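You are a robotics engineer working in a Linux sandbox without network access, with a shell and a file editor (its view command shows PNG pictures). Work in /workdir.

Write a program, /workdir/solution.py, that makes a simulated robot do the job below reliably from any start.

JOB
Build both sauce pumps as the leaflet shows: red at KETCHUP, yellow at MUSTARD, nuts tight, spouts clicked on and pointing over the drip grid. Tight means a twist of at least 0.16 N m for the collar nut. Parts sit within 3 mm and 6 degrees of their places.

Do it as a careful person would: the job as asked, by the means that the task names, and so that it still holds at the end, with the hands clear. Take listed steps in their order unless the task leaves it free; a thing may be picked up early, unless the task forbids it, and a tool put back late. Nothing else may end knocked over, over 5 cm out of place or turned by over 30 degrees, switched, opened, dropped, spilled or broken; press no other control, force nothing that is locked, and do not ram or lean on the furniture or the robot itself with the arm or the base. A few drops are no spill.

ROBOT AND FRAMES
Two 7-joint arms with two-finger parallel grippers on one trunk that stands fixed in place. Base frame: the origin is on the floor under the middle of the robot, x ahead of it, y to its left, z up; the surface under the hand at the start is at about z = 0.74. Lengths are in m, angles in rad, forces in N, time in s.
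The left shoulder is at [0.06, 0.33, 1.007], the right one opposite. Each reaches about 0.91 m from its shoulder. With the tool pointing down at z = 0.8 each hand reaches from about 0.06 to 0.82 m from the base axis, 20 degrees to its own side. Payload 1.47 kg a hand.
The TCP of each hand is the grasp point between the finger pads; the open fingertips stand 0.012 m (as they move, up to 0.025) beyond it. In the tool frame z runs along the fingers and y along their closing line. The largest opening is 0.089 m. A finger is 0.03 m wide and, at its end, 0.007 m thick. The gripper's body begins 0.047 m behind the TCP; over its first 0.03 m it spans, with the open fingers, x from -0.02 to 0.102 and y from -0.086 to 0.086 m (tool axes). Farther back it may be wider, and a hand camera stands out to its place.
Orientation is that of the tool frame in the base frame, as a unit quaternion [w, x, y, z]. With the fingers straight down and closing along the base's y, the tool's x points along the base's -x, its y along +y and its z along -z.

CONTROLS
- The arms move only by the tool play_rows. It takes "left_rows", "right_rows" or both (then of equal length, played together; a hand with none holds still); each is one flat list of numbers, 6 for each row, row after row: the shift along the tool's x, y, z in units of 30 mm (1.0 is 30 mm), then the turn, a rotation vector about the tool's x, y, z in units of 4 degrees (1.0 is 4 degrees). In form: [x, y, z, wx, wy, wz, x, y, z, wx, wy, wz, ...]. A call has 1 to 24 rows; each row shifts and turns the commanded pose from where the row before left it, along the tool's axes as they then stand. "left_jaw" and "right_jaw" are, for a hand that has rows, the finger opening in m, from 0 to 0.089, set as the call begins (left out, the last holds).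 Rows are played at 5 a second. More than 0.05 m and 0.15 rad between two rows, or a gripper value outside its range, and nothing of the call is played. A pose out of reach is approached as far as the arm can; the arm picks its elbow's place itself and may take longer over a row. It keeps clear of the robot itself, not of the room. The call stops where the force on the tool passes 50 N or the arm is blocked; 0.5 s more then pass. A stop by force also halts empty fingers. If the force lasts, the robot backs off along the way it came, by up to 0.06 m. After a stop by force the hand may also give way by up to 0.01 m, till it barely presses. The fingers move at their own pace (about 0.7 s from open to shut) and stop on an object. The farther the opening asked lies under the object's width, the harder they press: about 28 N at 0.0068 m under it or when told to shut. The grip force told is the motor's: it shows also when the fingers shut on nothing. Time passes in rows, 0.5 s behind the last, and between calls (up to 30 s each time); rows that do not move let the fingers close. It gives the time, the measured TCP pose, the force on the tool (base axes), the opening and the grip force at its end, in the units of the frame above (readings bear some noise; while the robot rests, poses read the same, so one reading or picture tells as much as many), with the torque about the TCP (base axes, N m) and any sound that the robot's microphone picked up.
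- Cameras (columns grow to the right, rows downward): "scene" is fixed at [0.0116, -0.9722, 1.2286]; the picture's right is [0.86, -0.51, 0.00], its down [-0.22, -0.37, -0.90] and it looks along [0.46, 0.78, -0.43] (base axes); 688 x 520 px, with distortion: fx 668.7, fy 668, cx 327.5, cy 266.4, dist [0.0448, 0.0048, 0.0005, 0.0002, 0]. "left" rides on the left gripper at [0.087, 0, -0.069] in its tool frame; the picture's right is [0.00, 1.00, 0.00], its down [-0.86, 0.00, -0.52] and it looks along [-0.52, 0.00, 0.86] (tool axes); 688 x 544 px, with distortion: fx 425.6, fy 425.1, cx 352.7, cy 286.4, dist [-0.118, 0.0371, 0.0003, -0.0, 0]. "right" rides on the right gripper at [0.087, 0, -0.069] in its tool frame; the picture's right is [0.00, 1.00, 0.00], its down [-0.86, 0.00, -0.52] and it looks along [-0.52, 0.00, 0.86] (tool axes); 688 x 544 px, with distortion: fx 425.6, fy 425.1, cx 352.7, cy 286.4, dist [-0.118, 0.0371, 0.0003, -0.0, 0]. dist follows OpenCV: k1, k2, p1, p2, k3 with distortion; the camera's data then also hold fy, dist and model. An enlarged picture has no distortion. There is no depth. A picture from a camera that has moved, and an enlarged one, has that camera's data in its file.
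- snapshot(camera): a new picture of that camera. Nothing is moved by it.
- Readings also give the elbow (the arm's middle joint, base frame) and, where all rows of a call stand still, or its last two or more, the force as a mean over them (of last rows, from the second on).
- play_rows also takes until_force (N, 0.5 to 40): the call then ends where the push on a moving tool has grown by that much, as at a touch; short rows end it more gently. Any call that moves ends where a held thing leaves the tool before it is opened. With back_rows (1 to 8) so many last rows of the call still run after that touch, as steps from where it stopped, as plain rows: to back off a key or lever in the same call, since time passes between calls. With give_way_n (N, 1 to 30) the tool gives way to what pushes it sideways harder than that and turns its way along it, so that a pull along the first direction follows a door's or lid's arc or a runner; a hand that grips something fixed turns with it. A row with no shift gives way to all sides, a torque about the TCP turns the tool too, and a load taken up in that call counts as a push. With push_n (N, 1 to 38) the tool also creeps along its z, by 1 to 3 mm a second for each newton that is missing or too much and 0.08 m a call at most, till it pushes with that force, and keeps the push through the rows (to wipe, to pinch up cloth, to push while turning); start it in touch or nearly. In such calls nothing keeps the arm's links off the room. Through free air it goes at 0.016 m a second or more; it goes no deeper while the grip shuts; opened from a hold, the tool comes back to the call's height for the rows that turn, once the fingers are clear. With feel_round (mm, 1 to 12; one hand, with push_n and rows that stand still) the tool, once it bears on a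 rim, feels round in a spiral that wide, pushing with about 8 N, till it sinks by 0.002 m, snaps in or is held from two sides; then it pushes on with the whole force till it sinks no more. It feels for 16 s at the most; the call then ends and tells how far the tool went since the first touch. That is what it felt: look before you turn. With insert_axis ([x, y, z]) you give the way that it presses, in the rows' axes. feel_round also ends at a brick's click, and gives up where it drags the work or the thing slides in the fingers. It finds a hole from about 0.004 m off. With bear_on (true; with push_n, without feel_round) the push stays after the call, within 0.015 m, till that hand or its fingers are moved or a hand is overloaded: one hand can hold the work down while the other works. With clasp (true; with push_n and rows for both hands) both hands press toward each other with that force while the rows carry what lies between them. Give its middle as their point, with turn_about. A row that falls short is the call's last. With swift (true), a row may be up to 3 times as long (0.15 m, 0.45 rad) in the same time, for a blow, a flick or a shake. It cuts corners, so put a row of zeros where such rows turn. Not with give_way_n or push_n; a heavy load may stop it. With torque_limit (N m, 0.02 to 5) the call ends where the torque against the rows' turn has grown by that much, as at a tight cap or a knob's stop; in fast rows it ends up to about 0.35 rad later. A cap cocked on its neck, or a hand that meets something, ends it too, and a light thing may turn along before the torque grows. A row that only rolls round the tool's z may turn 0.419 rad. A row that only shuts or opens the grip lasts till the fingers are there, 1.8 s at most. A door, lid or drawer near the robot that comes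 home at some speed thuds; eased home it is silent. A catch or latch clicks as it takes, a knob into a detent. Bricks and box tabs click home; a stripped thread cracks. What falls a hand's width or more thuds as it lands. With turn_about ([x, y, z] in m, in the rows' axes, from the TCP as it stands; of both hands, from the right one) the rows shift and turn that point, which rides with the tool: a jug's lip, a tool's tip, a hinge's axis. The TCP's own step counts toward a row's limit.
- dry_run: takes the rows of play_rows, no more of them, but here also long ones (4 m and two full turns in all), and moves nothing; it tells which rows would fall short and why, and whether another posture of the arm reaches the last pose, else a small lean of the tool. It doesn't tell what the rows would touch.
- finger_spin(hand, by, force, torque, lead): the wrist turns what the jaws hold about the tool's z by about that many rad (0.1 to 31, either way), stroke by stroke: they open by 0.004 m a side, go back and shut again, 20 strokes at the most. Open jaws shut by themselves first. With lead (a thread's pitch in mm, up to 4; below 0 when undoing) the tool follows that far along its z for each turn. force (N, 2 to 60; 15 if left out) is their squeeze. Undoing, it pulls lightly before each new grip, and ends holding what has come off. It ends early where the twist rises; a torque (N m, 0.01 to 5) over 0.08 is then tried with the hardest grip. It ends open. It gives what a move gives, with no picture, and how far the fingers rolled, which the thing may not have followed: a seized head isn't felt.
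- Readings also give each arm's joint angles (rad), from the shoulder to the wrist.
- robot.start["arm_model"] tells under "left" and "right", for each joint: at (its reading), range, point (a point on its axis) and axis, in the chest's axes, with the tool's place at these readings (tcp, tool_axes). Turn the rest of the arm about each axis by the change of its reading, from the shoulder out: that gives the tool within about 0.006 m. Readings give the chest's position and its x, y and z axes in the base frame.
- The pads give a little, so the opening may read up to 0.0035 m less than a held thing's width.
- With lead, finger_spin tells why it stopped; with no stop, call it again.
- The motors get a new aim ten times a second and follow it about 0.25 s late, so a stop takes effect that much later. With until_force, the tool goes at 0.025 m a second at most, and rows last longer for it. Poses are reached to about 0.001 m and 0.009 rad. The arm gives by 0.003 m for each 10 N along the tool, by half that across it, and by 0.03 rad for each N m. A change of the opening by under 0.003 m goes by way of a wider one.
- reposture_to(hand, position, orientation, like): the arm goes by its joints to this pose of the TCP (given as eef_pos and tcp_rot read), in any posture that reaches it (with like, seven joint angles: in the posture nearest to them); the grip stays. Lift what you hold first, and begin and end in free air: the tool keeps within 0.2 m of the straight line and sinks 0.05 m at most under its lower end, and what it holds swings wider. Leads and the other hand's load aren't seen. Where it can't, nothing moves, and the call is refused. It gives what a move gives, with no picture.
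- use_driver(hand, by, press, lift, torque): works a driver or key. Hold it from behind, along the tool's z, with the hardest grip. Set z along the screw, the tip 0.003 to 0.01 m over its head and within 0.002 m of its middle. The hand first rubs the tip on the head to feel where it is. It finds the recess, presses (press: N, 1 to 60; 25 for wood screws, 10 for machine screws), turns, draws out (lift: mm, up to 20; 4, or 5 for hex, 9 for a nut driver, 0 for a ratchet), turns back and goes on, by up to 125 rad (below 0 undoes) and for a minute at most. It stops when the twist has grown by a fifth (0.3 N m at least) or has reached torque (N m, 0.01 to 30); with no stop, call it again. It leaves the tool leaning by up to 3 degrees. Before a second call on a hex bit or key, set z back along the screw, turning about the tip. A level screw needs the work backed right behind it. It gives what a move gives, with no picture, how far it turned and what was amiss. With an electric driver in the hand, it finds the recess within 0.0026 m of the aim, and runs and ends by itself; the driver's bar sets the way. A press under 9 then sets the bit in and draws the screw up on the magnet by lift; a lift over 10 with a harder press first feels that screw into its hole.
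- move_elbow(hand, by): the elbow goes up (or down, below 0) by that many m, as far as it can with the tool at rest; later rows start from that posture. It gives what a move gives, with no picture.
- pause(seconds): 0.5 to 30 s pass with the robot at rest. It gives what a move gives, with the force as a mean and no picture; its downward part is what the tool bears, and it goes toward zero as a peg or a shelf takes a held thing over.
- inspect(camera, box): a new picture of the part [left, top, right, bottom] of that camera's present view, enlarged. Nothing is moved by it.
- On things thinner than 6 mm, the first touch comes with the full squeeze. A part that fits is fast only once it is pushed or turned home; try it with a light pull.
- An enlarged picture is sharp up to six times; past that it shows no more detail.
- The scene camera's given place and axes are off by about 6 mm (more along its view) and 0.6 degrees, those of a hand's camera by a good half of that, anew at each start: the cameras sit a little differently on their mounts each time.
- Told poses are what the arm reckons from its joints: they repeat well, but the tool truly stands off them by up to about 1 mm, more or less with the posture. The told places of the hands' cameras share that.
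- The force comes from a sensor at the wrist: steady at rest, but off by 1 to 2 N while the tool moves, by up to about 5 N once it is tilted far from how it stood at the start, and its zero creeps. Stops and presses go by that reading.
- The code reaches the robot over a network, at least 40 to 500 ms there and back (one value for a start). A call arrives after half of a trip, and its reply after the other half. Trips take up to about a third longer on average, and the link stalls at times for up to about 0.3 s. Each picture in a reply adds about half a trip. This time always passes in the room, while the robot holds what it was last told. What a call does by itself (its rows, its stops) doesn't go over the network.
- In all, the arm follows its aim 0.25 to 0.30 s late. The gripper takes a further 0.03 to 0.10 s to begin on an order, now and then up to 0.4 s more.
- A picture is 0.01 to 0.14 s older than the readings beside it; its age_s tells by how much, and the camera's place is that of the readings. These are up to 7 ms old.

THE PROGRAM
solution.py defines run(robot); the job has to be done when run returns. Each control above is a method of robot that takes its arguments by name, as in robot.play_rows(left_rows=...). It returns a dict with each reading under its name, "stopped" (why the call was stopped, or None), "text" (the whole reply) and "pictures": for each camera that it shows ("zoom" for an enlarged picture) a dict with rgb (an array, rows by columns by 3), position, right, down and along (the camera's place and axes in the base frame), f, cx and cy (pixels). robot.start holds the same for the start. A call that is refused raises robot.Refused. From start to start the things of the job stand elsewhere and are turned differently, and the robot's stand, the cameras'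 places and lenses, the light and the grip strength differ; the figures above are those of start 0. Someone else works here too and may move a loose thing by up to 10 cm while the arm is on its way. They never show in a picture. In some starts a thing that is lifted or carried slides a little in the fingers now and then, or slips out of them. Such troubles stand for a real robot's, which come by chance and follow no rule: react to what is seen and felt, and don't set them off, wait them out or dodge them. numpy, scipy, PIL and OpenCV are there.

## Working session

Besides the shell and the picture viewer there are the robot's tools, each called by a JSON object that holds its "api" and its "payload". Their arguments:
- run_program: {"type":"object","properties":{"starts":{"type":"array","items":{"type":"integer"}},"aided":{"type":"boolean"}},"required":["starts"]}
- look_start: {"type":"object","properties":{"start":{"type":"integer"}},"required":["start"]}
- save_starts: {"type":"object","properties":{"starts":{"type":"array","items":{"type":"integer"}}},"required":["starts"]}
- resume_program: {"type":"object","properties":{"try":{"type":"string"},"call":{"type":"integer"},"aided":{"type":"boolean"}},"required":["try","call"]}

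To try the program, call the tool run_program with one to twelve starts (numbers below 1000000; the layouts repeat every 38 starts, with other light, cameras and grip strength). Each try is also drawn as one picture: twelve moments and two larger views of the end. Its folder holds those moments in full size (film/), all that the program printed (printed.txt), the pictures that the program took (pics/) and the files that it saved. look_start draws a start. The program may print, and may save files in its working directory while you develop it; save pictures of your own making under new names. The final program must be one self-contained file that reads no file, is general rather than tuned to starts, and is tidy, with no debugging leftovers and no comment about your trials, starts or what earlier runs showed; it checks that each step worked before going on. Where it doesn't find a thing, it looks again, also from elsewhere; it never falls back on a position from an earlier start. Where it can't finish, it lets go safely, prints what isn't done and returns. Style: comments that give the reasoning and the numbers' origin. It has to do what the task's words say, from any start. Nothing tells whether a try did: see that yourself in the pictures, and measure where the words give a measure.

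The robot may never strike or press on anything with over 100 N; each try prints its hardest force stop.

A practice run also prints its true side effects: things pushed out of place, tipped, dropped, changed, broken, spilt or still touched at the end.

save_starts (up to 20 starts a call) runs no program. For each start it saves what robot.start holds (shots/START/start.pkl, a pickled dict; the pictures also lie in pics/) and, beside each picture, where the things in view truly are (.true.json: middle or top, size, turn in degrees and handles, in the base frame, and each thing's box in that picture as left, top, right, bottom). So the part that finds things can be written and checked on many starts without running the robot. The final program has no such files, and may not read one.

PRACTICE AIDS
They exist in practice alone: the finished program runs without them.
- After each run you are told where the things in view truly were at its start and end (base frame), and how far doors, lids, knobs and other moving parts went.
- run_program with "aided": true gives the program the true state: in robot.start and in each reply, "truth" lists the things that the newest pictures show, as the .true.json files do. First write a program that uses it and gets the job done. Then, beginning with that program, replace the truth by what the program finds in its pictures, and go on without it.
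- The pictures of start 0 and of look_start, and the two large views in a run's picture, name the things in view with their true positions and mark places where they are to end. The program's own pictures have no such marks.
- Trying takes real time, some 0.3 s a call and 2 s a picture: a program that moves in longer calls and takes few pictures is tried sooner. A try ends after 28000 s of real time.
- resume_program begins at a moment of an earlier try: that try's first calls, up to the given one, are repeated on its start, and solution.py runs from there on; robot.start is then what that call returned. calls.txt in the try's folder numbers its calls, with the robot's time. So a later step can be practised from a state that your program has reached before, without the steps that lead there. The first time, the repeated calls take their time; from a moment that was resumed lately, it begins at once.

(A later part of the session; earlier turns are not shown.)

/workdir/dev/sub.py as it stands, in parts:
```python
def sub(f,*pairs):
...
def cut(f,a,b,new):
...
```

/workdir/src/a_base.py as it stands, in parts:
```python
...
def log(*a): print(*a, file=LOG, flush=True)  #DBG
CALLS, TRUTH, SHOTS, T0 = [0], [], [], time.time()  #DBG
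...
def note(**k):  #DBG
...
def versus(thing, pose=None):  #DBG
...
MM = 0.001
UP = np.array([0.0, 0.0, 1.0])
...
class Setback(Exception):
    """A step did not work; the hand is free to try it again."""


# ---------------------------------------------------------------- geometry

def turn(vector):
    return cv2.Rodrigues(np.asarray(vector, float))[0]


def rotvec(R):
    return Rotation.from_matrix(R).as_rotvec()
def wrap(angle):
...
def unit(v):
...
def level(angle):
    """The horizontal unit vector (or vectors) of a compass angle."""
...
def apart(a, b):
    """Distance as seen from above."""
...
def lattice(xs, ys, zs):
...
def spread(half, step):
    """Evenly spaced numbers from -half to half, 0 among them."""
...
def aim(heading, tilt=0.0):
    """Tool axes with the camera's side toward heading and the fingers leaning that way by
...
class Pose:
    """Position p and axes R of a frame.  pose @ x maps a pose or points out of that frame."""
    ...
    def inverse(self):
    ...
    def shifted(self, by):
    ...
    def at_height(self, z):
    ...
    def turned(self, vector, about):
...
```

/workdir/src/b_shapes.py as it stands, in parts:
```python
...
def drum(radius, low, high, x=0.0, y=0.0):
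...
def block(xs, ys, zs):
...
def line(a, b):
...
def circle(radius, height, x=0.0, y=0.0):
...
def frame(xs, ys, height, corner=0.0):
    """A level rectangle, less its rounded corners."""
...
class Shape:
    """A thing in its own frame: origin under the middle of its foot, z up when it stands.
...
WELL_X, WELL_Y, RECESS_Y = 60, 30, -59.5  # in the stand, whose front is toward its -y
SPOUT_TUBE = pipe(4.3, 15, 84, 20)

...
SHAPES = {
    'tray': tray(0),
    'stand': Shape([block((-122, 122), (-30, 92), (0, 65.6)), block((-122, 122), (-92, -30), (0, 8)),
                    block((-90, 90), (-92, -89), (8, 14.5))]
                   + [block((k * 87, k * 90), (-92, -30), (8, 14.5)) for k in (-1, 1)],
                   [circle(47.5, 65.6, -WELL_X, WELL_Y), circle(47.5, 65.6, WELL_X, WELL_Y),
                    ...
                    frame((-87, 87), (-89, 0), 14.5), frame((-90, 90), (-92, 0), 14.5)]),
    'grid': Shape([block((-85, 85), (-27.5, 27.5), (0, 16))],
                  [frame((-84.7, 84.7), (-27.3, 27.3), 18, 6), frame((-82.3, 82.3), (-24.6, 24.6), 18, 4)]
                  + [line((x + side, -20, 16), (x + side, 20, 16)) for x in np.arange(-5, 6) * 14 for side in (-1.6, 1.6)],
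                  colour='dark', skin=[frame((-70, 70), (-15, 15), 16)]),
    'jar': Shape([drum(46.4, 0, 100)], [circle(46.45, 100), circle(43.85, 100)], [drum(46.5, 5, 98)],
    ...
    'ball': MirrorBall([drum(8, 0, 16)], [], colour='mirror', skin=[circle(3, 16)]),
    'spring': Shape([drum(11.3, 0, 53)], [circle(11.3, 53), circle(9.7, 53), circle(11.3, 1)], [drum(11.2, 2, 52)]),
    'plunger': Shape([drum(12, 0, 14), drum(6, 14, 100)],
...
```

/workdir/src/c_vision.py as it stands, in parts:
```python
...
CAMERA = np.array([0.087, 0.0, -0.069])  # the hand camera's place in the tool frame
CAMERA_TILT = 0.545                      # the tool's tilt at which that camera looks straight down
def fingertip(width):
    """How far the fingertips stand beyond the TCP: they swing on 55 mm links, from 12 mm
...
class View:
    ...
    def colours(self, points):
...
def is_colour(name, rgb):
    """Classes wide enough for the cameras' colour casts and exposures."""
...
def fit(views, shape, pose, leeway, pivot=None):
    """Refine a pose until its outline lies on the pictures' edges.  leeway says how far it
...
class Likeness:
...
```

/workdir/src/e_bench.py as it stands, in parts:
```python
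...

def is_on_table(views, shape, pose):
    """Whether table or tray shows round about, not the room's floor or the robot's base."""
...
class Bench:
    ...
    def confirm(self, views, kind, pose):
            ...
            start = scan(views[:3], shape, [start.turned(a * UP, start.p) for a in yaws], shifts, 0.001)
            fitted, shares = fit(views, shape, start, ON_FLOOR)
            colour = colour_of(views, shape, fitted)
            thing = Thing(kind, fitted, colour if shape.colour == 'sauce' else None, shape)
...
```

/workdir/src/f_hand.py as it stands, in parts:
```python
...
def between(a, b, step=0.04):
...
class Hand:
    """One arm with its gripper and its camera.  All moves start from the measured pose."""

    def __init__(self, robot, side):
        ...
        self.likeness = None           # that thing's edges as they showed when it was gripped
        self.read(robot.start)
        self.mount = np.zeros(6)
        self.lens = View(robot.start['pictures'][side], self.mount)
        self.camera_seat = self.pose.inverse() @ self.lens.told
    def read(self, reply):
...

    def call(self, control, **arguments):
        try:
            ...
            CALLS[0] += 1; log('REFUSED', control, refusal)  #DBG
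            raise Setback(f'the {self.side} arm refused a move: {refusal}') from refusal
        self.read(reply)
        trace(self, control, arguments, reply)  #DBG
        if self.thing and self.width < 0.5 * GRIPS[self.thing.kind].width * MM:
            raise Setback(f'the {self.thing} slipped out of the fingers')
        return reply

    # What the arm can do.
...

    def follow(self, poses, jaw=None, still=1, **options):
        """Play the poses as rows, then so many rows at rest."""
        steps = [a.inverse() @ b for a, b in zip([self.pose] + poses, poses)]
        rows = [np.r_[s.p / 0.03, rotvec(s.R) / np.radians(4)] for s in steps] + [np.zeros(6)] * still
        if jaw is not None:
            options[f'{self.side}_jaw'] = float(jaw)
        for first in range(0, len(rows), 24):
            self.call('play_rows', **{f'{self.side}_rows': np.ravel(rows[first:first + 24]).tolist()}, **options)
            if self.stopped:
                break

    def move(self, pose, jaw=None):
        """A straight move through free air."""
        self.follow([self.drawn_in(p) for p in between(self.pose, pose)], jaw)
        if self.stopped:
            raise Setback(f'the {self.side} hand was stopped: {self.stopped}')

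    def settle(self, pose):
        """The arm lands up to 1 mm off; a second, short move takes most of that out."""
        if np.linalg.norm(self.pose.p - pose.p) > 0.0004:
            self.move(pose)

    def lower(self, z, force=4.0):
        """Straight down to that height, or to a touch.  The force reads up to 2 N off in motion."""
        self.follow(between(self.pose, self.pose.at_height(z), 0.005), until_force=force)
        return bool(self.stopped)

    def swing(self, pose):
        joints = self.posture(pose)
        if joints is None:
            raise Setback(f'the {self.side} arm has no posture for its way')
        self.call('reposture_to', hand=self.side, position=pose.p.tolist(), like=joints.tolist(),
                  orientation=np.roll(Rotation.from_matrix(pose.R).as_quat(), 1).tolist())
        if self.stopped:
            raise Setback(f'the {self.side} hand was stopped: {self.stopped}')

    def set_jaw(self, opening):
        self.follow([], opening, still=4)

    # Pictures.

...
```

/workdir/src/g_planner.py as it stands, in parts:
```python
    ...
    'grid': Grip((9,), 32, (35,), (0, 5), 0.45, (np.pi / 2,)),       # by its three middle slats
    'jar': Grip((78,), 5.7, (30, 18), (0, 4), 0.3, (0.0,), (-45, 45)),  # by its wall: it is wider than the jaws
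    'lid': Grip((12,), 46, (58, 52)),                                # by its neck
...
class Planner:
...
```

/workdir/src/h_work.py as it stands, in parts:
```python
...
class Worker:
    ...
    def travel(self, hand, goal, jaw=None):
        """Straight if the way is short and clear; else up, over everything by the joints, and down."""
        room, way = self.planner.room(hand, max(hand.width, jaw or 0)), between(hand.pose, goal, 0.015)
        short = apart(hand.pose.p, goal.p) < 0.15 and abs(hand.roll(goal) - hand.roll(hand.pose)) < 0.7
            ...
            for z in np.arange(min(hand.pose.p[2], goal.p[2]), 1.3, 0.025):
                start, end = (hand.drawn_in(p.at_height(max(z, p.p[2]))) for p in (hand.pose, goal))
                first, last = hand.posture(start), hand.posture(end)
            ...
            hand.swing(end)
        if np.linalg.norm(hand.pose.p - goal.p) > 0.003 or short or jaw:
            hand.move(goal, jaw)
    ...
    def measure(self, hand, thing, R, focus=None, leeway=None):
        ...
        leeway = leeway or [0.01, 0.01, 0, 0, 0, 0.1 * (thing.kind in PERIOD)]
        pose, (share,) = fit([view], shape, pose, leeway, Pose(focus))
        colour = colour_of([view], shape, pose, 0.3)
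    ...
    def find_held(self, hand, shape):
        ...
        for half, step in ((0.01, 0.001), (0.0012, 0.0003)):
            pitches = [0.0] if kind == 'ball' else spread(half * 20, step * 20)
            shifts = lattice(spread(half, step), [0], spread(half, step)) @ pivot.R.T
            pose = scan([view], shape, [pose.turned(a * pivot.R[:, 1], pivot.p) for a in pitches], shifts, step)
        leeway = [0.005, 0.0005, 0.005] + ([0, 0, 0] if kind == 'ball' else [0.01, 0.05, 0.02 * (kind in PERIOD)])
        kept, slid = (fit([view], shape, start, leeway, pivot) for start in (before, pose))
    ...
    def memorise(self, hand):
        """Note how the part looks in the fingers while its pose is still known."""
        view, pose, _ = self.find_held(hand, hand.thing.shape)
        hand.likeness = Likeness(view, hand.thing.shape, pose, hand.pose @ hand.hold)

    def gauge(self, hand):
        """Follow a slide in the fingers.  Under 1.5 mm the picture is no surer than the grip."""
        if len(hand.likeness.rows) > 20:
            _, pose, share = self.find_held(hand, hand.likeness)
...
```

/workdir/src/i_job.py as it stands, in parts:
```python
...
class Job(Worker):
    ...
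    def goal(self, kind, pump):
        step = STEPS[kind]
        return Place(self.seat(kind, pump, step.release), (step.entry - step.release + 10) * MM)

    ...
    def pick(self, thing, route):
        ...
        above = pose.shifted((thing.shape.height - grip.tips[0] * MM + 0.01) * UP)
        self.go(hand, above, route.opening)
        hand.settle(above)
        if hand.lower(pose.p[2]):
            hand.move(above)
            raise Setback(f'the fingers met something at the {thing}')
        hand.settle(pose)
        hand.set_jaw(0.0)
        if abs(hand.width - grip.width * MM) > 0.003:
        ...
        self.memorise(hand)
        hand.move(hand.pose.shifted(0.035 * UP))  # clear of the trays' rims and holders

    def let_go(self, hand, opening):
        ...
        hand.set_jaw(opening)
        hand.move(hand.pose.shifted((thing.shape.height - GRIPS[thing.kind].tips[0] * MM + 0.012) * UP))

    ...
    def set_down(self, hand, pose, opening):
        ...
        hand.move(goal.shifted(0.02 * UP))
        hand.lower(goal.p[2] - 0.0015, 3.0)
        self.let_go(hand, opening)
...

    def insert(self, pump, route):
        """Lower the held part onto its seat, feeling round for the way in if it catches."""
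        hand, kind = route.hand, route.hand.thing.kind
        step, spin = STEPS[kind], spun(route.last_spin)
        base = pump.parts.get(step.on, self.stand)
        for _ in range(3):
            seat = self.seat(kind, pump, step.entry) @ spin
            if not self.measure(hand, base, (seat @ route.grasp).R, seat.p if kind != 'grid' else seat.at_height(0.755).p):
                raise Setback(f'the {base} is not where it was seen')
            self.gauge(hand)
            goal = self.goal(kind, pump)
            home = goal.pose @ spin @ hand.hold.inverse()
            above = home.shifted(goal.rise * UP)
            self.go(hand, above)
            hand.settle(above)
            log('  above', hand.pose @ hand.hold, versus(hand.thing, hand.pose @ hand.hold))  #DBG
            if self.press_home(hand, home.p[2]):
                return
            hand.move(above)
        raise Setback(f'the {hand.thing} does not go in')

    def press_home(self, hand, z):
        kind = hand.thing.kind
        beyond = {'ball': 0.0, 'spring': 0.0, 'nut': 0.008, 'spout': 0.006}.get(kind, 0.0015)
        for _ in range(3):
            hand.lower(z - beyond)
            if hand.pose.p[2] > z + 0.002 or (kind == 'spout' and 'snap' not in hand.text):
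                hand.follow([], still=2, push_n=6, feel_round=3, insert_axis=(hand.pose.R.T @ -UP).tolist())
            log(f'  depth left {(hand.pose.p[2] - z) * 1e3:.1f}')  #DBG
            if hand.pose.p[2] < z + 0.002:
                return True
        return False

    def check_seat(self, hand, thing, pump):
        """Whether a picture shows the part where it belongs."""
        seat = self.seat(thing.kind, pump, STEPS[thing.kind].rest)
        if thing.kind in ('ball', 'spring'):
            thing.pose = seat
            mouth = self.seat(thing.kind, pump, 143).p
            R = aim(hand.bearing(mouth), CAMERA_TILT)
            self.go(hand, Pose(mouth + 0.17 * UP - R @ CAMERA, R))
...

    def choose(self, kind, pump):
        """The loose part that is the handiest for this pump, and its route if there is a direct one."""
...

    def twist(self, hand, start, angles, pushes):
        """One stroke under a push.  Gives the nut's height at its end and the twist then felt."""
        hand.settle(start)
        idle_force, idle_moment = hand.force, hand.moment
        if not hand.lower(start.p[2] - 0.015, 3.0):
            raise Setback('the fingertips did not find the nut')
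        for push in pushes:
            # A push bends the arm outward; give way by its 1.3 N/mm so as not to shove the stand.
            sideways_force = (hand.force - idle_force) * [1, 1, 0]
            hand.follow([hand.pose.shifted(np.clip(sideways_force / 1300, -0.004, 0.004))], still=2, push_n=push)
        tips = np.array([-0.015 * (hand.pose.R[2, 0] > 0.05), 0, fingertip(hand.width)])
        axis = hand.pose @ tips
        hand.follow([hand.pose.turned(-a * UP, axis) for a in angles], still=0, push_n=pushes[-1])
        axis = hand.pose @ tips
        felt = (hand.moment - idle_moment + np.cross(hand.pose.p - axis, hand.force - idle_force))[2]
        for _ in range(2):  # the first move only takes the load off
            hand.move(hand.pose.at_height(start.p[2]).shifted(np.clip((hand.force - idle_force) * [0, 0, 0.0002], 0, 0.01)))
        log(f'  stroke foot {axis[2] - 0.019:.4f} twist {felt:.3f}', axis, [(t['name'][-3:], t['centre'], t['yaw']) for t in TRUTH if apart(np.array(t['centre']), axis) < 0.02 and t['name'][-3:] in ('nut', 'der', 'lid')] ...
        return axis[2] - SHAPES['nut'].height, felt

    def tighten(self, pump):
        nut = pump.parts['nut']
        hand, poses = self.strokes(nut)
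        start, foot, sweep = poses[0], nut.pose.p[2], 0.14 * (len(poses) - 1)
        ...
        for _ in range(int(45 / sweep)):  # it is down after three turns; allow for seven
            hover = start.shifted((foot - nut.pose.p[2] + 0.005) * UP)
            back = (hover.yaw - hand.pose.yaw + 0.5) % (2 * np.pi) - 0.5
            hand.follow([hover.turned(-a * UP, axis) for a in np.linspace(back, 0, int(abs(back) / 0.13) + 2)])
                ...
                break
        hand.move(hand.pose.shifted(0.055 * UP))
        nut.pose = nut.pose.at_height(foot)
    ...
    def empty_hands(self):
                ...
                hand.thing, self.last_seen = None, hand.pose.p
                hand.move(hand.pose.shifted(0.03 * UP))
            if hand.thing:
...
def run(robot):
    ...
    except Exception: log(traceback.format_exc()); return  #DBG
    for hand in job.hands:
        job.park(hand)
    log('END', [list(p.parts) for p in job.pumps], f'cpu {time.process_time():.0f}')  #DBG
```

View /workdir/v/a.png

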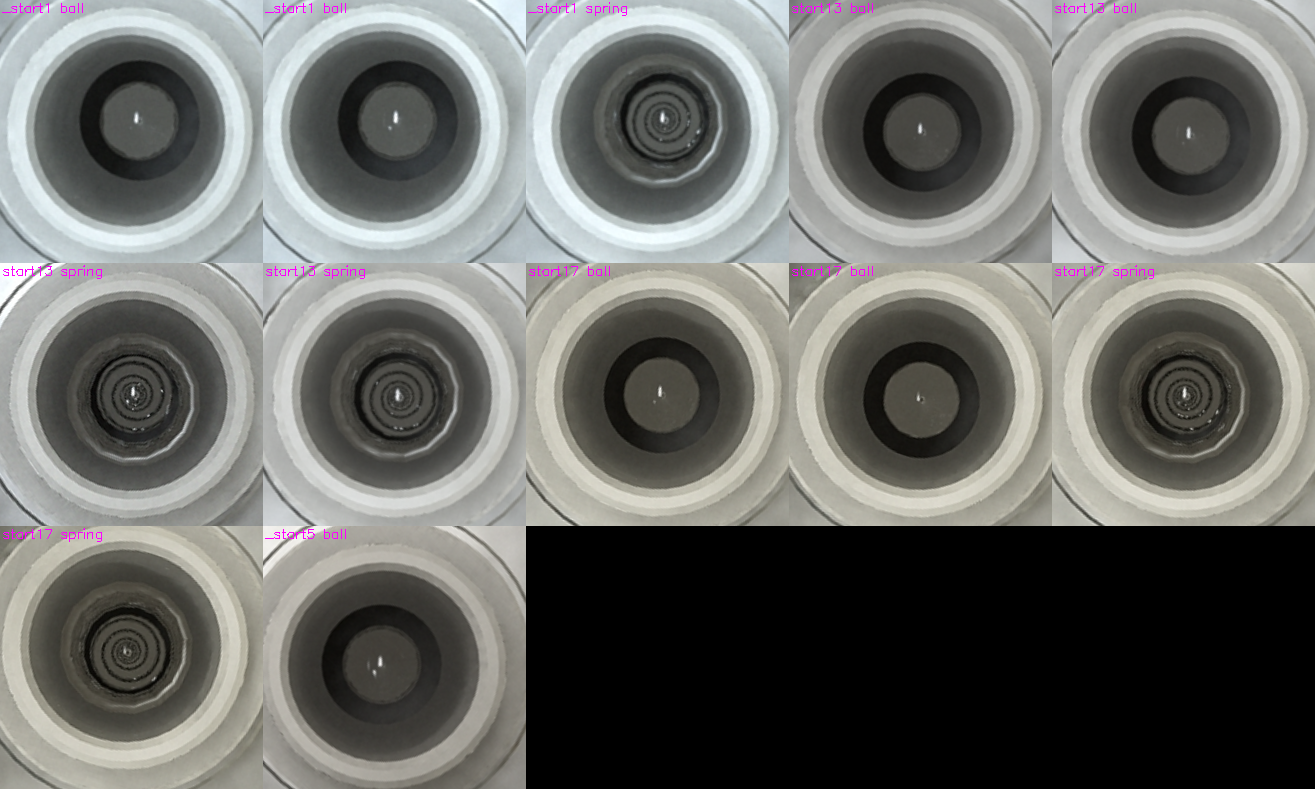

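```bash
cd /workdir; cat > /tmp/e.py <<'E'
exec(open('dev/sub.py').read())
sub('b_shapes.py',
("""    'grid': Shape([block((-85, 85), (-27.5, 27.5), (0, 16))],
                  [frame((-84.7, 84.7), (-27.3, 27.3), 18, 6), frame((-82.3, 82.3), (-24.6, 24.6), 18, 4)]
                  + [line((x + side, -20, 16), (x + side, 20, 16)) for x in np.arange(-5, 6) * 14 for side in (-1.6, 1.6)],
                  colour='dark', skin=[frame((-70, 70), (-15, 15), 16)]),""",
"""    'grid': Shape([block((-85, 85), (-27.3, 27.3), (0, 16))],
                  [frame((-84.6, 84.6), (-26.9, 26.9), height, 7) for height in (1.2, 17.5)]
                  + [frame((-82.5, 82.5), (-25.3, 25.3), 17.5, 4)]
                  + [line((x + side, -18, 15.7), (x + side, 18, 15.7))[::2]
                     for x in np.arange(-5, 6) * SLAT_PITCH for side in (-1.6, 1.6)],
                  colour='dark', skin=[frame((-77, 77), (-15, 15), 16)]),"""),
("SPOUT_TUBE = ","SLAT_PITCH = 14\nSPOUT_TUBE = "),
("""Shape([drum(11.3, 0, 53)], [circle(11.3, 53), circle(9.7, 53), circle(11.3, 1)], [drum(11.2, 2, 52)])""",
 """Shape([drum(11.3, 0, 54)], [circle(11.3, 54), circle(9.7, 54), circle(11.3, 1)], [drum(11.2, 2, 53)])"""))
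sub('e_bench.py',
("def is_on_table(",'''def right_slat(views, pose):
    """The grid's edges fit nearly as well a slat or two off; only one pose has all its skin dark."""
    skin = SHAPES['grid'].skin[0][:, :3]
    options = [pose.shifted(k * SLAT_PITCH * MM * pose.R[:, 0]) for k in (0, -1, 1, -2, 2)]
    return max(options, key=lambda p: sum(is_colour('pitch', view.colours(p @ skin)).sum() for view in views))


def is_on_table('''),
("""            fitted, shares = fit(views, shape, start, ON_FLOOR)
""","""            fitted, shares = fit(views, shape, right_slat(views, start) if kind == 'grid' else start, ON_FLOOR)
"""))
sub('e_bench.py',("""    return max(options, key=lambda p: sum(is_colour('pitch', view.colours(p @ skin)).sum() for view in views))""",
"""    return min(options, key=lambda p: np.concatenate([view.colours(p @ skin) for view in views]).mean())"""),
("only one pose has all its skin dark","in the right pose its skin is darkest"))
sub('f_hand.py',
("All moves start from the measured pose.","pose is the measured, target the commanded one."),
("""        self.read(robot.start)
""","""        self.read(robot.start)
        self.target = self.pose
"""),
("def call(self, control, **arguments):","def call(self, control, target=None, **arguments):"),
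("""        self.read(reply)
        trace""","""        self.read(reply)
        self.target = target or self.target
        lagging = np.linalg.norm(self.pose.p - self.target.p) > 0.0025 and 'push_n' not in arguments
        if self.stopped or lagging:
            self.target = self.pose
        trace"""))
cut('f_hand.py','    def follow(','    def set_jaw(','''    def follow(self, poses, jaw=None, still=1, **options):
        """Play the poses as rows, then so many rows at rest."""
        poses = poses + (poses or [self.target])[-1:] * still
        if jaw is not None:
            options[f'{self.side}_jaw'] = float(jaw)
        for first in range(0, len(poses), 24):
            batch = poses[first:first + 24]
            steps = [a.inverse() @ b for a, b in zip([self.target] + batch, batch)]
            rows = np.ravel([np.r_[s.p / 0.03, rotvec(s.R) / np.radians(4)] for s in steps])
            self.call('play_rows', batch[-1], **{f'{self.side}_rows': rows.tolist()}, **options)
            if self.stopped:
                break

    def move(self, pose, jaw=None):
        """A straight move through free air."""
        for _ in range(2):
            self.follow([self.drawn_in(p) for p in between(self.target, pose)], jaw)
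            if not self.stopped:
                return
            if 'left the tool' not in self.stopped:  # that is also told of a thing merely pressed on
                break
        raise Setback(f'the {self.side} hand was stopped: {self.stopped}')

    def lower(self, pose, force=4.0, step=0.005):
        """Straight to that pose, or to a touch.  The force reads up to 2 N off in motion."""
        start = self.target
        self.follow(between(start, pose, step), until_force=force)
        if self.stopped:
            way = unit(pose.p - start.p)
            self.target = Pose(start.p + way * ((self.pose.p - start.p) @ way), pose.R)
        return bool(self.stopped)

    def aimed(self, pose):
        """The pose to ask for, so that the held part's foot comes where that pose would put it.
        The arm lands about 0.3 mm off anew with each move, but keeps a lean of up to 9 mrad."""
        return pose.shifted((self.target.R - self.pose.R) @ self.hold.p)

    def swing(self, pose):
        """By the joints; where the arm refuses that, along the same way by rows."""
        joints = self.posture(pose)
        if joints is None:
            raise Setback(f'the {self.side} arm has no posture for its way')
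        try:
            self.call('reposture_to', pose, hand=self.side, position=pose.p.tolist(), like=joints.tolist(),
                      orientation=np.roll(Rotation.from_matrix(pose.R).as_quat(), 1).tolist())
        except Refusal:
            way = [self.target] + [self.forward(q)[0] for q in np.linspace(self.joints, joints, 12)[1:-1]] + [pose]
            self.follow(sum((between(a, b) for a, b in zip(way, way[1:])), []))
        if self.stopped and 'left the tool' not in self.stopped:
            raise Setback(f'the {self.side} hand was stopped: {self.stopped}')

''')
sub('f_hand.py',("raise Setback(f'the {self.side} arm refused","raise Refusal(f'the {self.side} arm refused"),
("raise Setback(f'the {self.thing} slipped","raise Slip(f'the {self.thing} slipped"))
sub('a_base.py',('''free to try it again."""
''','''free to try it again."""


class Refusal(Setback):
    """The robot would not make a move."""


class Slip(Setback):
    """A part left the fingers."""
'''))
sub('g_planner.py',("(-45, 45)","(-43.7, 43.7)"))
sub('h_work.py',
("between(hand.pose, goal, 0.015)","between(hand.target, goal, 0.015)"),
("for p in (hand.pose, goal))","for p in (hand.target, goal))"),
("""        if np.linalg.norm(hand.pose.p - goal.p) > 0.003 or short or jaw:""","""        if np.linalg.norm(hand.target.p - goal.p) > 1e-4 or short or jaw:"""),
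("""        pose, (share,) = fit([view], shape, pose, leeway, Pose(focus))""","""        pose, (share,) = fit([view], shape, right_slat([view], pose) if thing.kind == 'grid' else pose, leeway, Pose(focus))"""),
("""            pitches = [0.0] if kind == 'ball' else spread(half * 20, step * 20)
""","""            pitches = spread(half * 20, step * 20)
"""),
("""[0.005, 0.0005, 0.005] + ([0, 0, 0] if kind == 'ball' else [0.01, 0.05, 0.02 * (kind in PERIOD)])""","""[0.005, 0.0005, 0.005, 0.01, 0.05, 0.02 * (kind in PERIOD)]"""),
('''        """Note how the part looks in the fingers while its pose is still known."""
        view, pose, _ = self.find_held(hand, hand.thing.shape)
        hand.likeness = Likeness(view, hand.thing.shape, pose, hand.pose @ hand.hold)
''','''        """Note how the part looks in the fingers while its pose is still known.  The ball's
        mirror images and the spring's like coils would mislead, and their seats forgive a slide."""
        hand.likeness = None
        if hand.thing.kind not in ('ball', 'spring'):
            view, pose, _ = self.find_held(hand, hand.thing.shape)
            hand.likeness = Likeness(view, hand.thing.shape, pose, hand.pose @ hand.hold)
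'''),
("if len(hand.likeness.rows) > 20:","if hand.likeness and len(hand.likeness.rows) > 20:"))
cut('i_job.py',"        self.go(hand, above, route.opening)\n","        hand.set_jaw(0.0)","""        self.go(hand, above, route.opening)
        if hand.lower(pose) and hand.pose.p[2] > pose.p[2] + 0.0025:
            hand.move(above)
            raise Setback(f'the fingers met something at the {thing}')
""")
sub('i_job.py',
("hand.move(hand.pose.shifted(0.035 * UP))","hand.move(hand.target.shifted(0.035 * UP))"),
("hand.move(hand.pose.shifted((thing.shape.height","hand.move(hand.target.shifted((thing.shape.height"),
("hand.lower(goal.p[2] - 0.0015, 3.0)","hand.lower(goal.shifted(-0.0015 * UP), 3.0)"),
("(step.entry - step.release + 10) * MM","(step.entry - step.release + 14) * MM"))
cut('i_job.py',"    def insert(","    def choose(",'''    def insert(self, pump, route):
        """Measure what the held part goes into, and lower it there."""
        hand, kind = route.hand, route.hand.thing.kind
        step, spin = STEPS[kind], spun(route.last_spin)
        base = pump.parts.get(step.on, self.stand)
        for _ in range(2):
            seat = self.seat(kind, pump, step.entry) @ spin
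            if not self.measure(hand, base, (seat @ route.grasp).R, seat.p if kind != 'grid' else seat.at_height(0.755).p):
                raise Setback(f'the {base} is not where it was seen')
            self.gauge(hand)
            goal = self.goal(kind, pump)
            home = goal.pose @ spin @ hand.hold.inverse()
            self.go(hand, home.shifted(goal.rise * UP))
            log('  above', hand.pose @ hand.hold, versus(hand.thing, hand.pose @ hand.hold))  #DBG
            if self.press_home(hand, hand.aimed(home)):
                return self.centre(hand, pump)
            hand.move(hand.target.at_height(home.p[2] + goal.rise))
        raise Setback(f'the {hand.thing} does not go in')

    def press_home(self, hand, home):
        """Down to the pose.  Where the part catches, try round about, lifting it for each try:
        a sliding search would only drag the loosely seated parts along."""
        kind = hand.thing.kind
        beyond = {'ball': 0.0, 'spring': 0.0, 'nut': 0.008, 'spout': 0.006}.get(kind, 0.0015)
        pattern = [r * level(a) for r, n in ((0.0012, 5), (0.0025, 8)) for a in np.arange(n) * 4 * np.pi / n + r * 1e3]
        tries, deepest = [np.zeros(3)], np.inf
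        while tries:
            aim_at = home.shifted(tries.pop(0))
            hand.follow([aim_at.at_height(hand.target.p[2] + 0.003 * (deepest < np.inf))], still=0) if deepest < np.inf else None
            hand.lower(aim_at.shifted(-beyond * UP))
            left = hand.pose.p[2] - home.p[2]
            log(f'  depth left {left * 1e3:.1f}', ((aim_at.p - home.p) * 1e3).round(1))  #DBG
            if left < 0.002:
                return True
            if left < deepest - 0.004:
                home, deepest, tries = aim_at, left, list(pattern)
        return False

    def centre(self, hand, pump):
        """Jar, lid and cylinder each have 1.5 mm of play; keep that from adding up."""
        off = (self.seat('jar', pump, 0).p - (hand.pose @ hand.hold).p) * [1, 1, 0]
        if hand.thing.kind in ('lid', 'cylinder', 'plunger', 'spout') and np.linalg.norm(off) > 0.001:
            hand.lower(hand.target.shifted(off))

    def look_into(self, hand, pump):
        """What lies in a pump's cylinder.  From above, the ball is a plain disc, brighter than
        the floor round it; the spring, mirrored in that disc, shows as a spiral."""
        mouth = self.seat('ball', pump, STEPS['ball'].entry).p
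        R = aim(hand.bearing(mouth), CAMERA_TILT)
        self.go(hand, Pose(mouth + 0.17 * UP - R @ CAMERA, R))
        view = hand.look(mouth + lattice([-0.02, 0.02], [-0.02, 0.02], [0]))
        log(f'  bore c{view.number}'); note(kind='bore', pose=Pose(mouth), what='bore')  #DBG
        return ['ball', 'spring']

    def check_seat(self, hand, thing, pump):
        """Whether a picture shows the part where it belongs."""
        seat = self.seat(thing.kind, pump, STEPS[thing.kind].rest)
        if thing.kind in ('ball', 'spring'):
            thing.pose = seat
            return thing.kind in self.look_into(hand, pump)
        thing.pose = Pose(thing.pose.p, turn(thing.pose.yaw * UP)).at_height(seat.p[2])
        seen = self.measure(hand, thing, hand.pose.R)
        log('  seat', seen, ((thing.pose.p - seat.p) * 1e3).round(1), 'well', ((thing.pose.p - self.seat('jar', pump, 0).p) * 1e3)[:2].round(1), round(np.degrees(wrap(thing.pose.yaw - seat.yaw)), 1))  #DBG
        if thing.kind == 'cylinder': pump.parts['cylinder'] = thing; self.look_into(hand, pump); del pump.parts['cylinder']  #DBG
        return seen

''')
sub('i_job.py',("""            hand.follow([aim_at.at_height(hand.target.p[2] + 0.003 * (deepest < np.inf))], still=0) if deepest < np.inf else None
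""","""            if deepest < np.inf:
                hand.follow([hand.target.shifted(0.003 * UP), aim_at.at_height(hand.target.p[2] + 0.003)], still=0)
"""),
("np.arange(n) * 4 * np.pi / n + r * 1e3]","np.arange(n) * 4 * np.pi / n]"),("((0.0012, 5), (0.0025, 8))","((0.0012, 5), (0.0025, 9))"))
cut('i_job.py',"    def twist(","    def tighten(",'''    def twist(self, hand, start, angles, pushes):
        """One stroke under a push.  Gives the nut's height at its end and the twist then felt."""
        idle_force, idle_moment = hand.force, hand.moment
        if not hand.lower(start.shifted(-0.02 * UP), 3.0):
            raise Setback('the fingertips did not find the nut')
        touch = hand.target
        for push in pushes:
            # A push bends the arm outward; give way by its 1.3 N/mm so as not to shove the stand.
            sideways_force = (hand.force - idle_force) * [1, 1, 0]
            hand.follow([hand.target.shifted(np.clip(sideways_force / 1300, -0.004, 0.004))], still=2, push_n=push)
        tips = np.array([-0.015 * (start.R[2, 0] > 0.05), 0, fingertip(hand.width)])
        hand.follow([hand.target.turned(-a * UP, hand.target @ tips) for a in angles], still=0, push_n=pushes[-1])
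        axis = hand.pose @ tips
        felt = (hand.moment - idle_moment + np.cross(hand.pose.p - axis, hand.force - idle_force))[2]
        # The push has taken the command about 0.7 mm deeper for each newton; unbend the same way.
        hand.target = hand.target.shifted(-0.0007 * pushes[-1] * UP)
        end = touch.turned(-angles[-1] * UP, touch @ tips)
        hand.follow(between(hand.target, end, 0.01) + [end.shifted(0.01 * UP)])
        hand.move(end.shifted(0.01 * UP))
        log(f'  stroke foot {axis[2] - 0.019:.4f} twist {felt:.3f}', axis, [(t['name'][-3:], t['centre'], t['yaw']) for t in TRUTH if apart(np.array(t['centre']), axis) < 0.02 and t['name'][-3:] in ('nut', 'der', 'lid')])  #DBG
        return axis[2] - SHAPES['nut'].height, felt

''')
sub('i_job.py',
("""        hand.move(end.shifted(0.01 * UP))
""","""        if hand.stopped:
            hand.move(end.shifted(0.01 * UP))
"""),
("(foot - nut.pose.p[2] + 0.005) * UP)","(foot - nut.pose.p[2] + 0.008) * UP)"),
("back = (hover.yaw - hand.pose.yaw + 0.5)","back = (hover.yaw - hand.target.yaw + 0.5)"),
("hand.move(hand.pose.shifted(0.055 * UP))","hand.move(hand.target.shifted(0.055 * UP))"),
("hand.move(hand.pose.shifted(0.03 * UP))","hand.move(hand.target.shifted(0.03 * UP))"))
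sub('i_job.py',("""    for hand in job.hands:
        job.park(hand)
""","""    try:
        job.empty_hands()
        for hand in job.hands:
            job.park(hand)
    except Setback as setback:
        print(f'The hands are not put away: {setback}.')
"""))
E
python3 /tmp/e.py && dev/mk.sh && grep -n 'settle\|hand.pose.shifted' src/*.py
```

```text
1810 solution.py
```

{"api": "run_program", "payload": {"starts": [13,1,11,2], "aided": true}}

```text
start 13: the program ran to its end; ended at 628 s after 384 calls; force stops 0; side effects: none; picture: runs/027_start13/film.png
truly, at the start (base frame, m): sauce pump stand middle [0.554, -0.096, 0.773], turned -86.0 degrees; drip grid middle [0.448, -0.385, 0.753], turned -90.0 degrees; red sauce jar middle [0.657, 0.252, 0.794], turned -87.0 degrees; pump lid middle [0.663, 0.121, 0.755], turned -120.0 degrees; pump cylinder middle [0.42, 0.124, 0.8], turned 4.0 degrees; valve ball middle [0.742, -0.002, 0.748], turned 29.0 degrees; return spring middle [0.505, 0.262, 0.771], turned -61.0 degrees; red-tipped plunger middle [0.564, 0.214, 0.794], turned -87.0 degrees; portion ring middle [0.421, -0.027, 0.747], turned -39.0 degrees; yellow sauce jar middle [0.675, -0.445, 0.794], turned -90.0 degrees; pump lid middle [0.675, -0.325, 0.755], turned -90.0 degrees; pump cylinder middle [0.822, -0.349, 0.796], turned -28.0 degrees; valve ball middle [0.733, -0.212, 0.748], turned -109.0 degrees; return spring middle [0.694, -0.058, 0.767], turned 91.0 degrees; yellow-tipped plunger middle [0.58, -0.412, 0.794], turned -90.0 degrees; portion ring middle [0.632, -0.571, 0.747], turned 33.0 degrees
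truly, at the end (base frame, m): sauce pump stand middle [0.554, -0.096, 0.773], turned -86.0 degrees; drip grid middle [0.494, -0.101, 0.757], turned -86.0 degrees; red sauce jar middle [0.58, -0.035, 0.798], turned -113.0 degrees; pump lid middle [0.579, -0.035, 0.852], turned -146.0 degrees; pump cylinder middle [0.579, -0.035, 0.827], turned -6.0 degrees; valve ball middle [0.588, -0.155, 0.783], turned -4.0 degrees; return spring middle [0.578, -0.034, 0.804], turned -99.0 degrees; red-tipped plunger middle [0.564, 0.214, 0.794], turned -87.0 degrees; portion ring middle [0.421, -0.027, 0.747], turned -39.0 degrees; yellow sauce jar middle [0.589, -0.155, 0.798], turned -56.0 degrees; pump lid middle [0.589, -0.155, 0.852], turned -70.0 degrees; pump cylinder middle [0.588, -0.155, 0.827], turned -9.0 degrees; return spring middle [0.715, -0.041, 0.752], turned 129.0 degrees; yellow-tipped plunger middle [0.58, -0.412, 0.794], turned -90.0 degrees; portion ring middle [0.632, -0.571, 0.747], turned 33.0 degrees; collar nut middle [0.675, 0.37, 0.749], turned -7.0 degrees
spring of the yellow pump: the spring slipped out of the fingers
spring of the yellow pump: no spring was found
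Not done: gave up on the spring of the yellow pump.

start 1: the program ran to its end; ended at 1557 s after 878 calls; force stops 0; side effects: none; picture: runs/027_start1/film.png
truly, at the start (base frame, m): sauce pump stand middle [0.608, -0.152, 0.773], turned 173.0 degrees; drip grid middle [0.486, -0.518, 0.753], turned -85.0 degrees; red sauce jar middle [0.725, 0.165, 0.794], turned -90.0 degrees; pump lid middle [0.725, 0.045, 0.755], turned -90.0 degrees; pump cylinder middle [0.52, 0.321, 0.796], turned -3.0 degrees; valve ball middle [0.778, -0.117, 0.748], turned -76.0 degrees; return spring middle [0.802, 0.198, 0.767], turned 136.0 degrees; red-tipped plunger middle [0.63, 0.132, 0.794], turned -90.0 degrees; portion ring middle [0.67, 0.247, 0.747], turned 124.0 degrees; yellow sauce jar middle [0.717, -0.559, 0.794], turned -85.0 degrees; pump lid middle [0.707, -0.44, 0.755], turned -85.0 degrees; pump cylinder middle [0.84, -0.539, 0.796], turned -58.0 degrees; valve ball middle [0.777, -0.299, 0.748], turned -139.0 degrees; return spring middle [0.522, -0.315, 0.767], turned 135.0 degrees; yellow-tipped plunger middle [0.619, -0.534, 0.794], turned -85.0 degrees; portion ring middle [0.741, -0.344, 0.747], turned 159.0 degrees
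truly, at the end (base frame, m): sauce pump stand middle [0.609, -0.152, 0.773], turned 173.0 degrees; drip grid middle [0.617, -0.094, 0.757], turned -7.0 degrees; red sauce jar middle [0.666, -0.189, 0.798], turned -150.0 degrees; pump lid middle [0.546, -0.173, 0.852], turned -117.0 degrees; pump cylinder middle [0.547, -0.173, 0.827], turned -146.0 degrees; valve ball middle [0.547, -0.173, 0.783], turned -126.0 degrees; return spring middle [0.546, -0.174, 0.804], turned 9.0 degrees; red-tipped plunger middle [0.666, -0.189, 0.882], turned 164.0 degrees; portion ring middle [0.547, -0.173, 0.895], turned -18.0 degrees; yellow sauce jar middle [0.547, -0.174, 0.798], turned -127.0 degrees; pump lid middle [0.666, -0.189, 0.852], turned -72.0 degrees; pump cylinder middle [0.666, -0.189, 0.827], turned -105.0 degrees; valve ball middle [0.666, -0.189, 0.783], turned 85.0 degrees; yellow-tipped plunger middle [0.547, -0.173, 0.882], turned -140.0 degrees; portion ring middle [0.666, -0.189, 0.895], turned -107.0 degrees; collar nut middle [0.547, -0.173, 0.879], turned -124.0 degrees
Both pumps are built.

start 11: the program ran to its end; ended at 1259 s after 779 calls; force stops 0; side effects: none; picture: runs/027_start11/film.png
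truly, at the start (base frame, m): sauce pump stand middle [0.589, -0.201, 0.773], turned -88.0 degrees; drip grid middle [0.448, -0.485, 0.753], turned -90.0 degrees; red sauce jar middle [0.696, 0.149, 0.794], turned -92.0 degrees; pump lid middle [0.692, 0.029, 0.755], turned -92.0 degrees; pump cylinder middle [0.634, 0.273, 0.796], turned -101.0 degrees; valve ball middle [0.429, -0.113, 0.748], turned -28.0 degrees; return spring middle [0.72, -0.086, 0.767], turned 100.0 degrees; red-tipped plunger middle [0.6, 0.119, 0.794], turned -92.0 degrees; portion ring middle [0.441, -0.165, 0.747], turned 141.0 degrees; yellow sauce jar middle [0.675, -0.545, 0.794], turned -90.0 degrees; pump lid middle [0.675, -0.425, 0.755], turned -90.0 degrees; pump cylinder middle [0.455, -0.674, 0.796], turned -57.0 degrees; valve ball middle [0.528, -0.561, 0.752], turned -133.0 degrees; return spring middle [0.393, -0.305, 0.767], turned 66.0 degrees; yellow-tipped plunger middle [0.58, -0.512, 0.794], turned -90.0 degrees; portion ring middle [0.538, -0.66, 0.747], turned -150.0 degrees
truly, at the end (base frame, m): sauce pump stand middle [0.589, -0.201, 0.773], turned -88.0 degrees; drip grid middle [0.53, -0.204, 0.757], turned -88.0 degrees; red sauce jar middle [0.618, -0.139, 0.798], turned -61.0 degrees; pump lid middle [0.619, -0.138, 0.852], turned -123.0 degrees; pump cylinder middle [0.619, -0.138, 0.827], turned -39.0 degrees; return spring middle [0.619, -0.138, 0.804], turned -170.0 degrees; red-tipped plunger middle [0.619, -0.138, 0.882], turned -24.0 degrees; portion ring middle [0.441, -0.165, 0.747], turned 141.0 degrees; yellow sauce jar middle [0.621, -0.261, 0.798], turned -60.0 degrees; pump lid middle [0.621, -0.261, 0.852], turned -73.0 degrees; pump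 cylinder middle [0.62, -0.261, 0.827], turned -12.0 degrees; yellow-tipped plunger middle [0.621, -0.261, 0.882], turned -73.0 degrees; portion ring middle [0.538, -0.66, 0.747], turned -150.0 degrees; collar nut middle [0.619, -0.138, 0.879], turned 76.0 degrees; red spout middle [0.514, -0.009, 0.759], turned -40.0 degrees; collar nut middle [0.629, -0.716, 0.749], turned 97.0 degrees
spring of the yellow pump: the spring does not go in
tight nut of the red pump: the nut does not come tight
tight nut of the red pump: the nut does not come tight
Not done: gave up on the tight nut of the red pump.

start 2: the program ran to its end; ended at 1301 s after 849 calls; force stops 0; side effects: none; picture: runs/027_start2/film.png
truly, at the start (base frame, m): sauce pump stand middle [0.537, -0.011, 0.773], turned -9.0 degrees; drip grid middle [0.398, -0.335, 0.753], turned -90.0 degrees; red sauce jar middle [0.625, 0.315, 0.794], turned -90.0 degrees; pump lid middle [0.625, 0.195, 0.755], turned -90.0 degrees; pump cylinder middle [0.682, 0.439, 0.796], turned -47.0 degrees; valve ball middle [0.374, 0.292, 0.752], turned 35.0 degrees; return spring middle [0.357, -0.048, 0.767], turned 96.0 degrees; red-tipped plunger middle [0.53, 0.282, 0.794], turned -90.0 degrees; portion ring middle [0.352, 0.039, 0.747], turned 85.0 degrees; yellow sauce jar middle [0.625, -0.395, 0.794], turned -90.0 degrees; pump lid middle [0.625, -0.275, 0.755], turned -90.0 degrees; pump cylinder middle [0.486, -0.533, 0.796], turned -101.0 degrees; valve ball middle [0.588, -0.192, 0.748], turned 92.0 degrees; return spring middle [0.336, -0.301, 0.767], turned 0.0 degrees; yellow-tipped plunger middle [0.53, -0.362, 0.794], turned -90.0 degrees; portion ring middle [0.335, -0.109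, 0.747], turned -3.0 degrees
truly, at the end (base frame, m): sauce pump stand middle [0.537, -0.011, 0.773], turned -10.0 degrees; drip grid middle [0.526, -0.07, 0.757], turned -9.0 degrees; red sauce jar middle [0.483, 0.027, 0.798], turned -137.0 degrees; pump lid middle [0.482, 0.028, 0.852], turned -123.0 degrees; pump cylinder middle [0.601, 0.007, 0.827], turned -152.0 degrees; red-tipped plunger middle [0.483, 0.028, 0.882], turned 163.0 degrees; portion ring middle [0.483, 0.027, 0.895], turned -1.0 degrees; yellow sauce jar middle [0.602, 0.007, 0.798], turned -61.0 degrees; pump lid middle [0.601, 0.007, 0.852], turned -61.0 degrees; pump cylinder middle [0.482, 0.027, 0.827], turned -106.0 degrees; valve ball middle [0.482, 0.027, 0.783], turned 150.0 degrees; yellow-tipped plunger middle [0.601, 0.007, 0.882], turned -119.0 degrees; portion ring middle [0.601, 0.007, 0.895], turned 32.0 degrees; collar nut middle [0.601, 0.007, 0.879], turned 106.0 degrees; red spout middle [0.477, -0.007, 0.935], turned -9.0 degrees; collar nut middle [0.482, 0.027, 0.879], turned -62.0 degrees
Both pumps are built.
```

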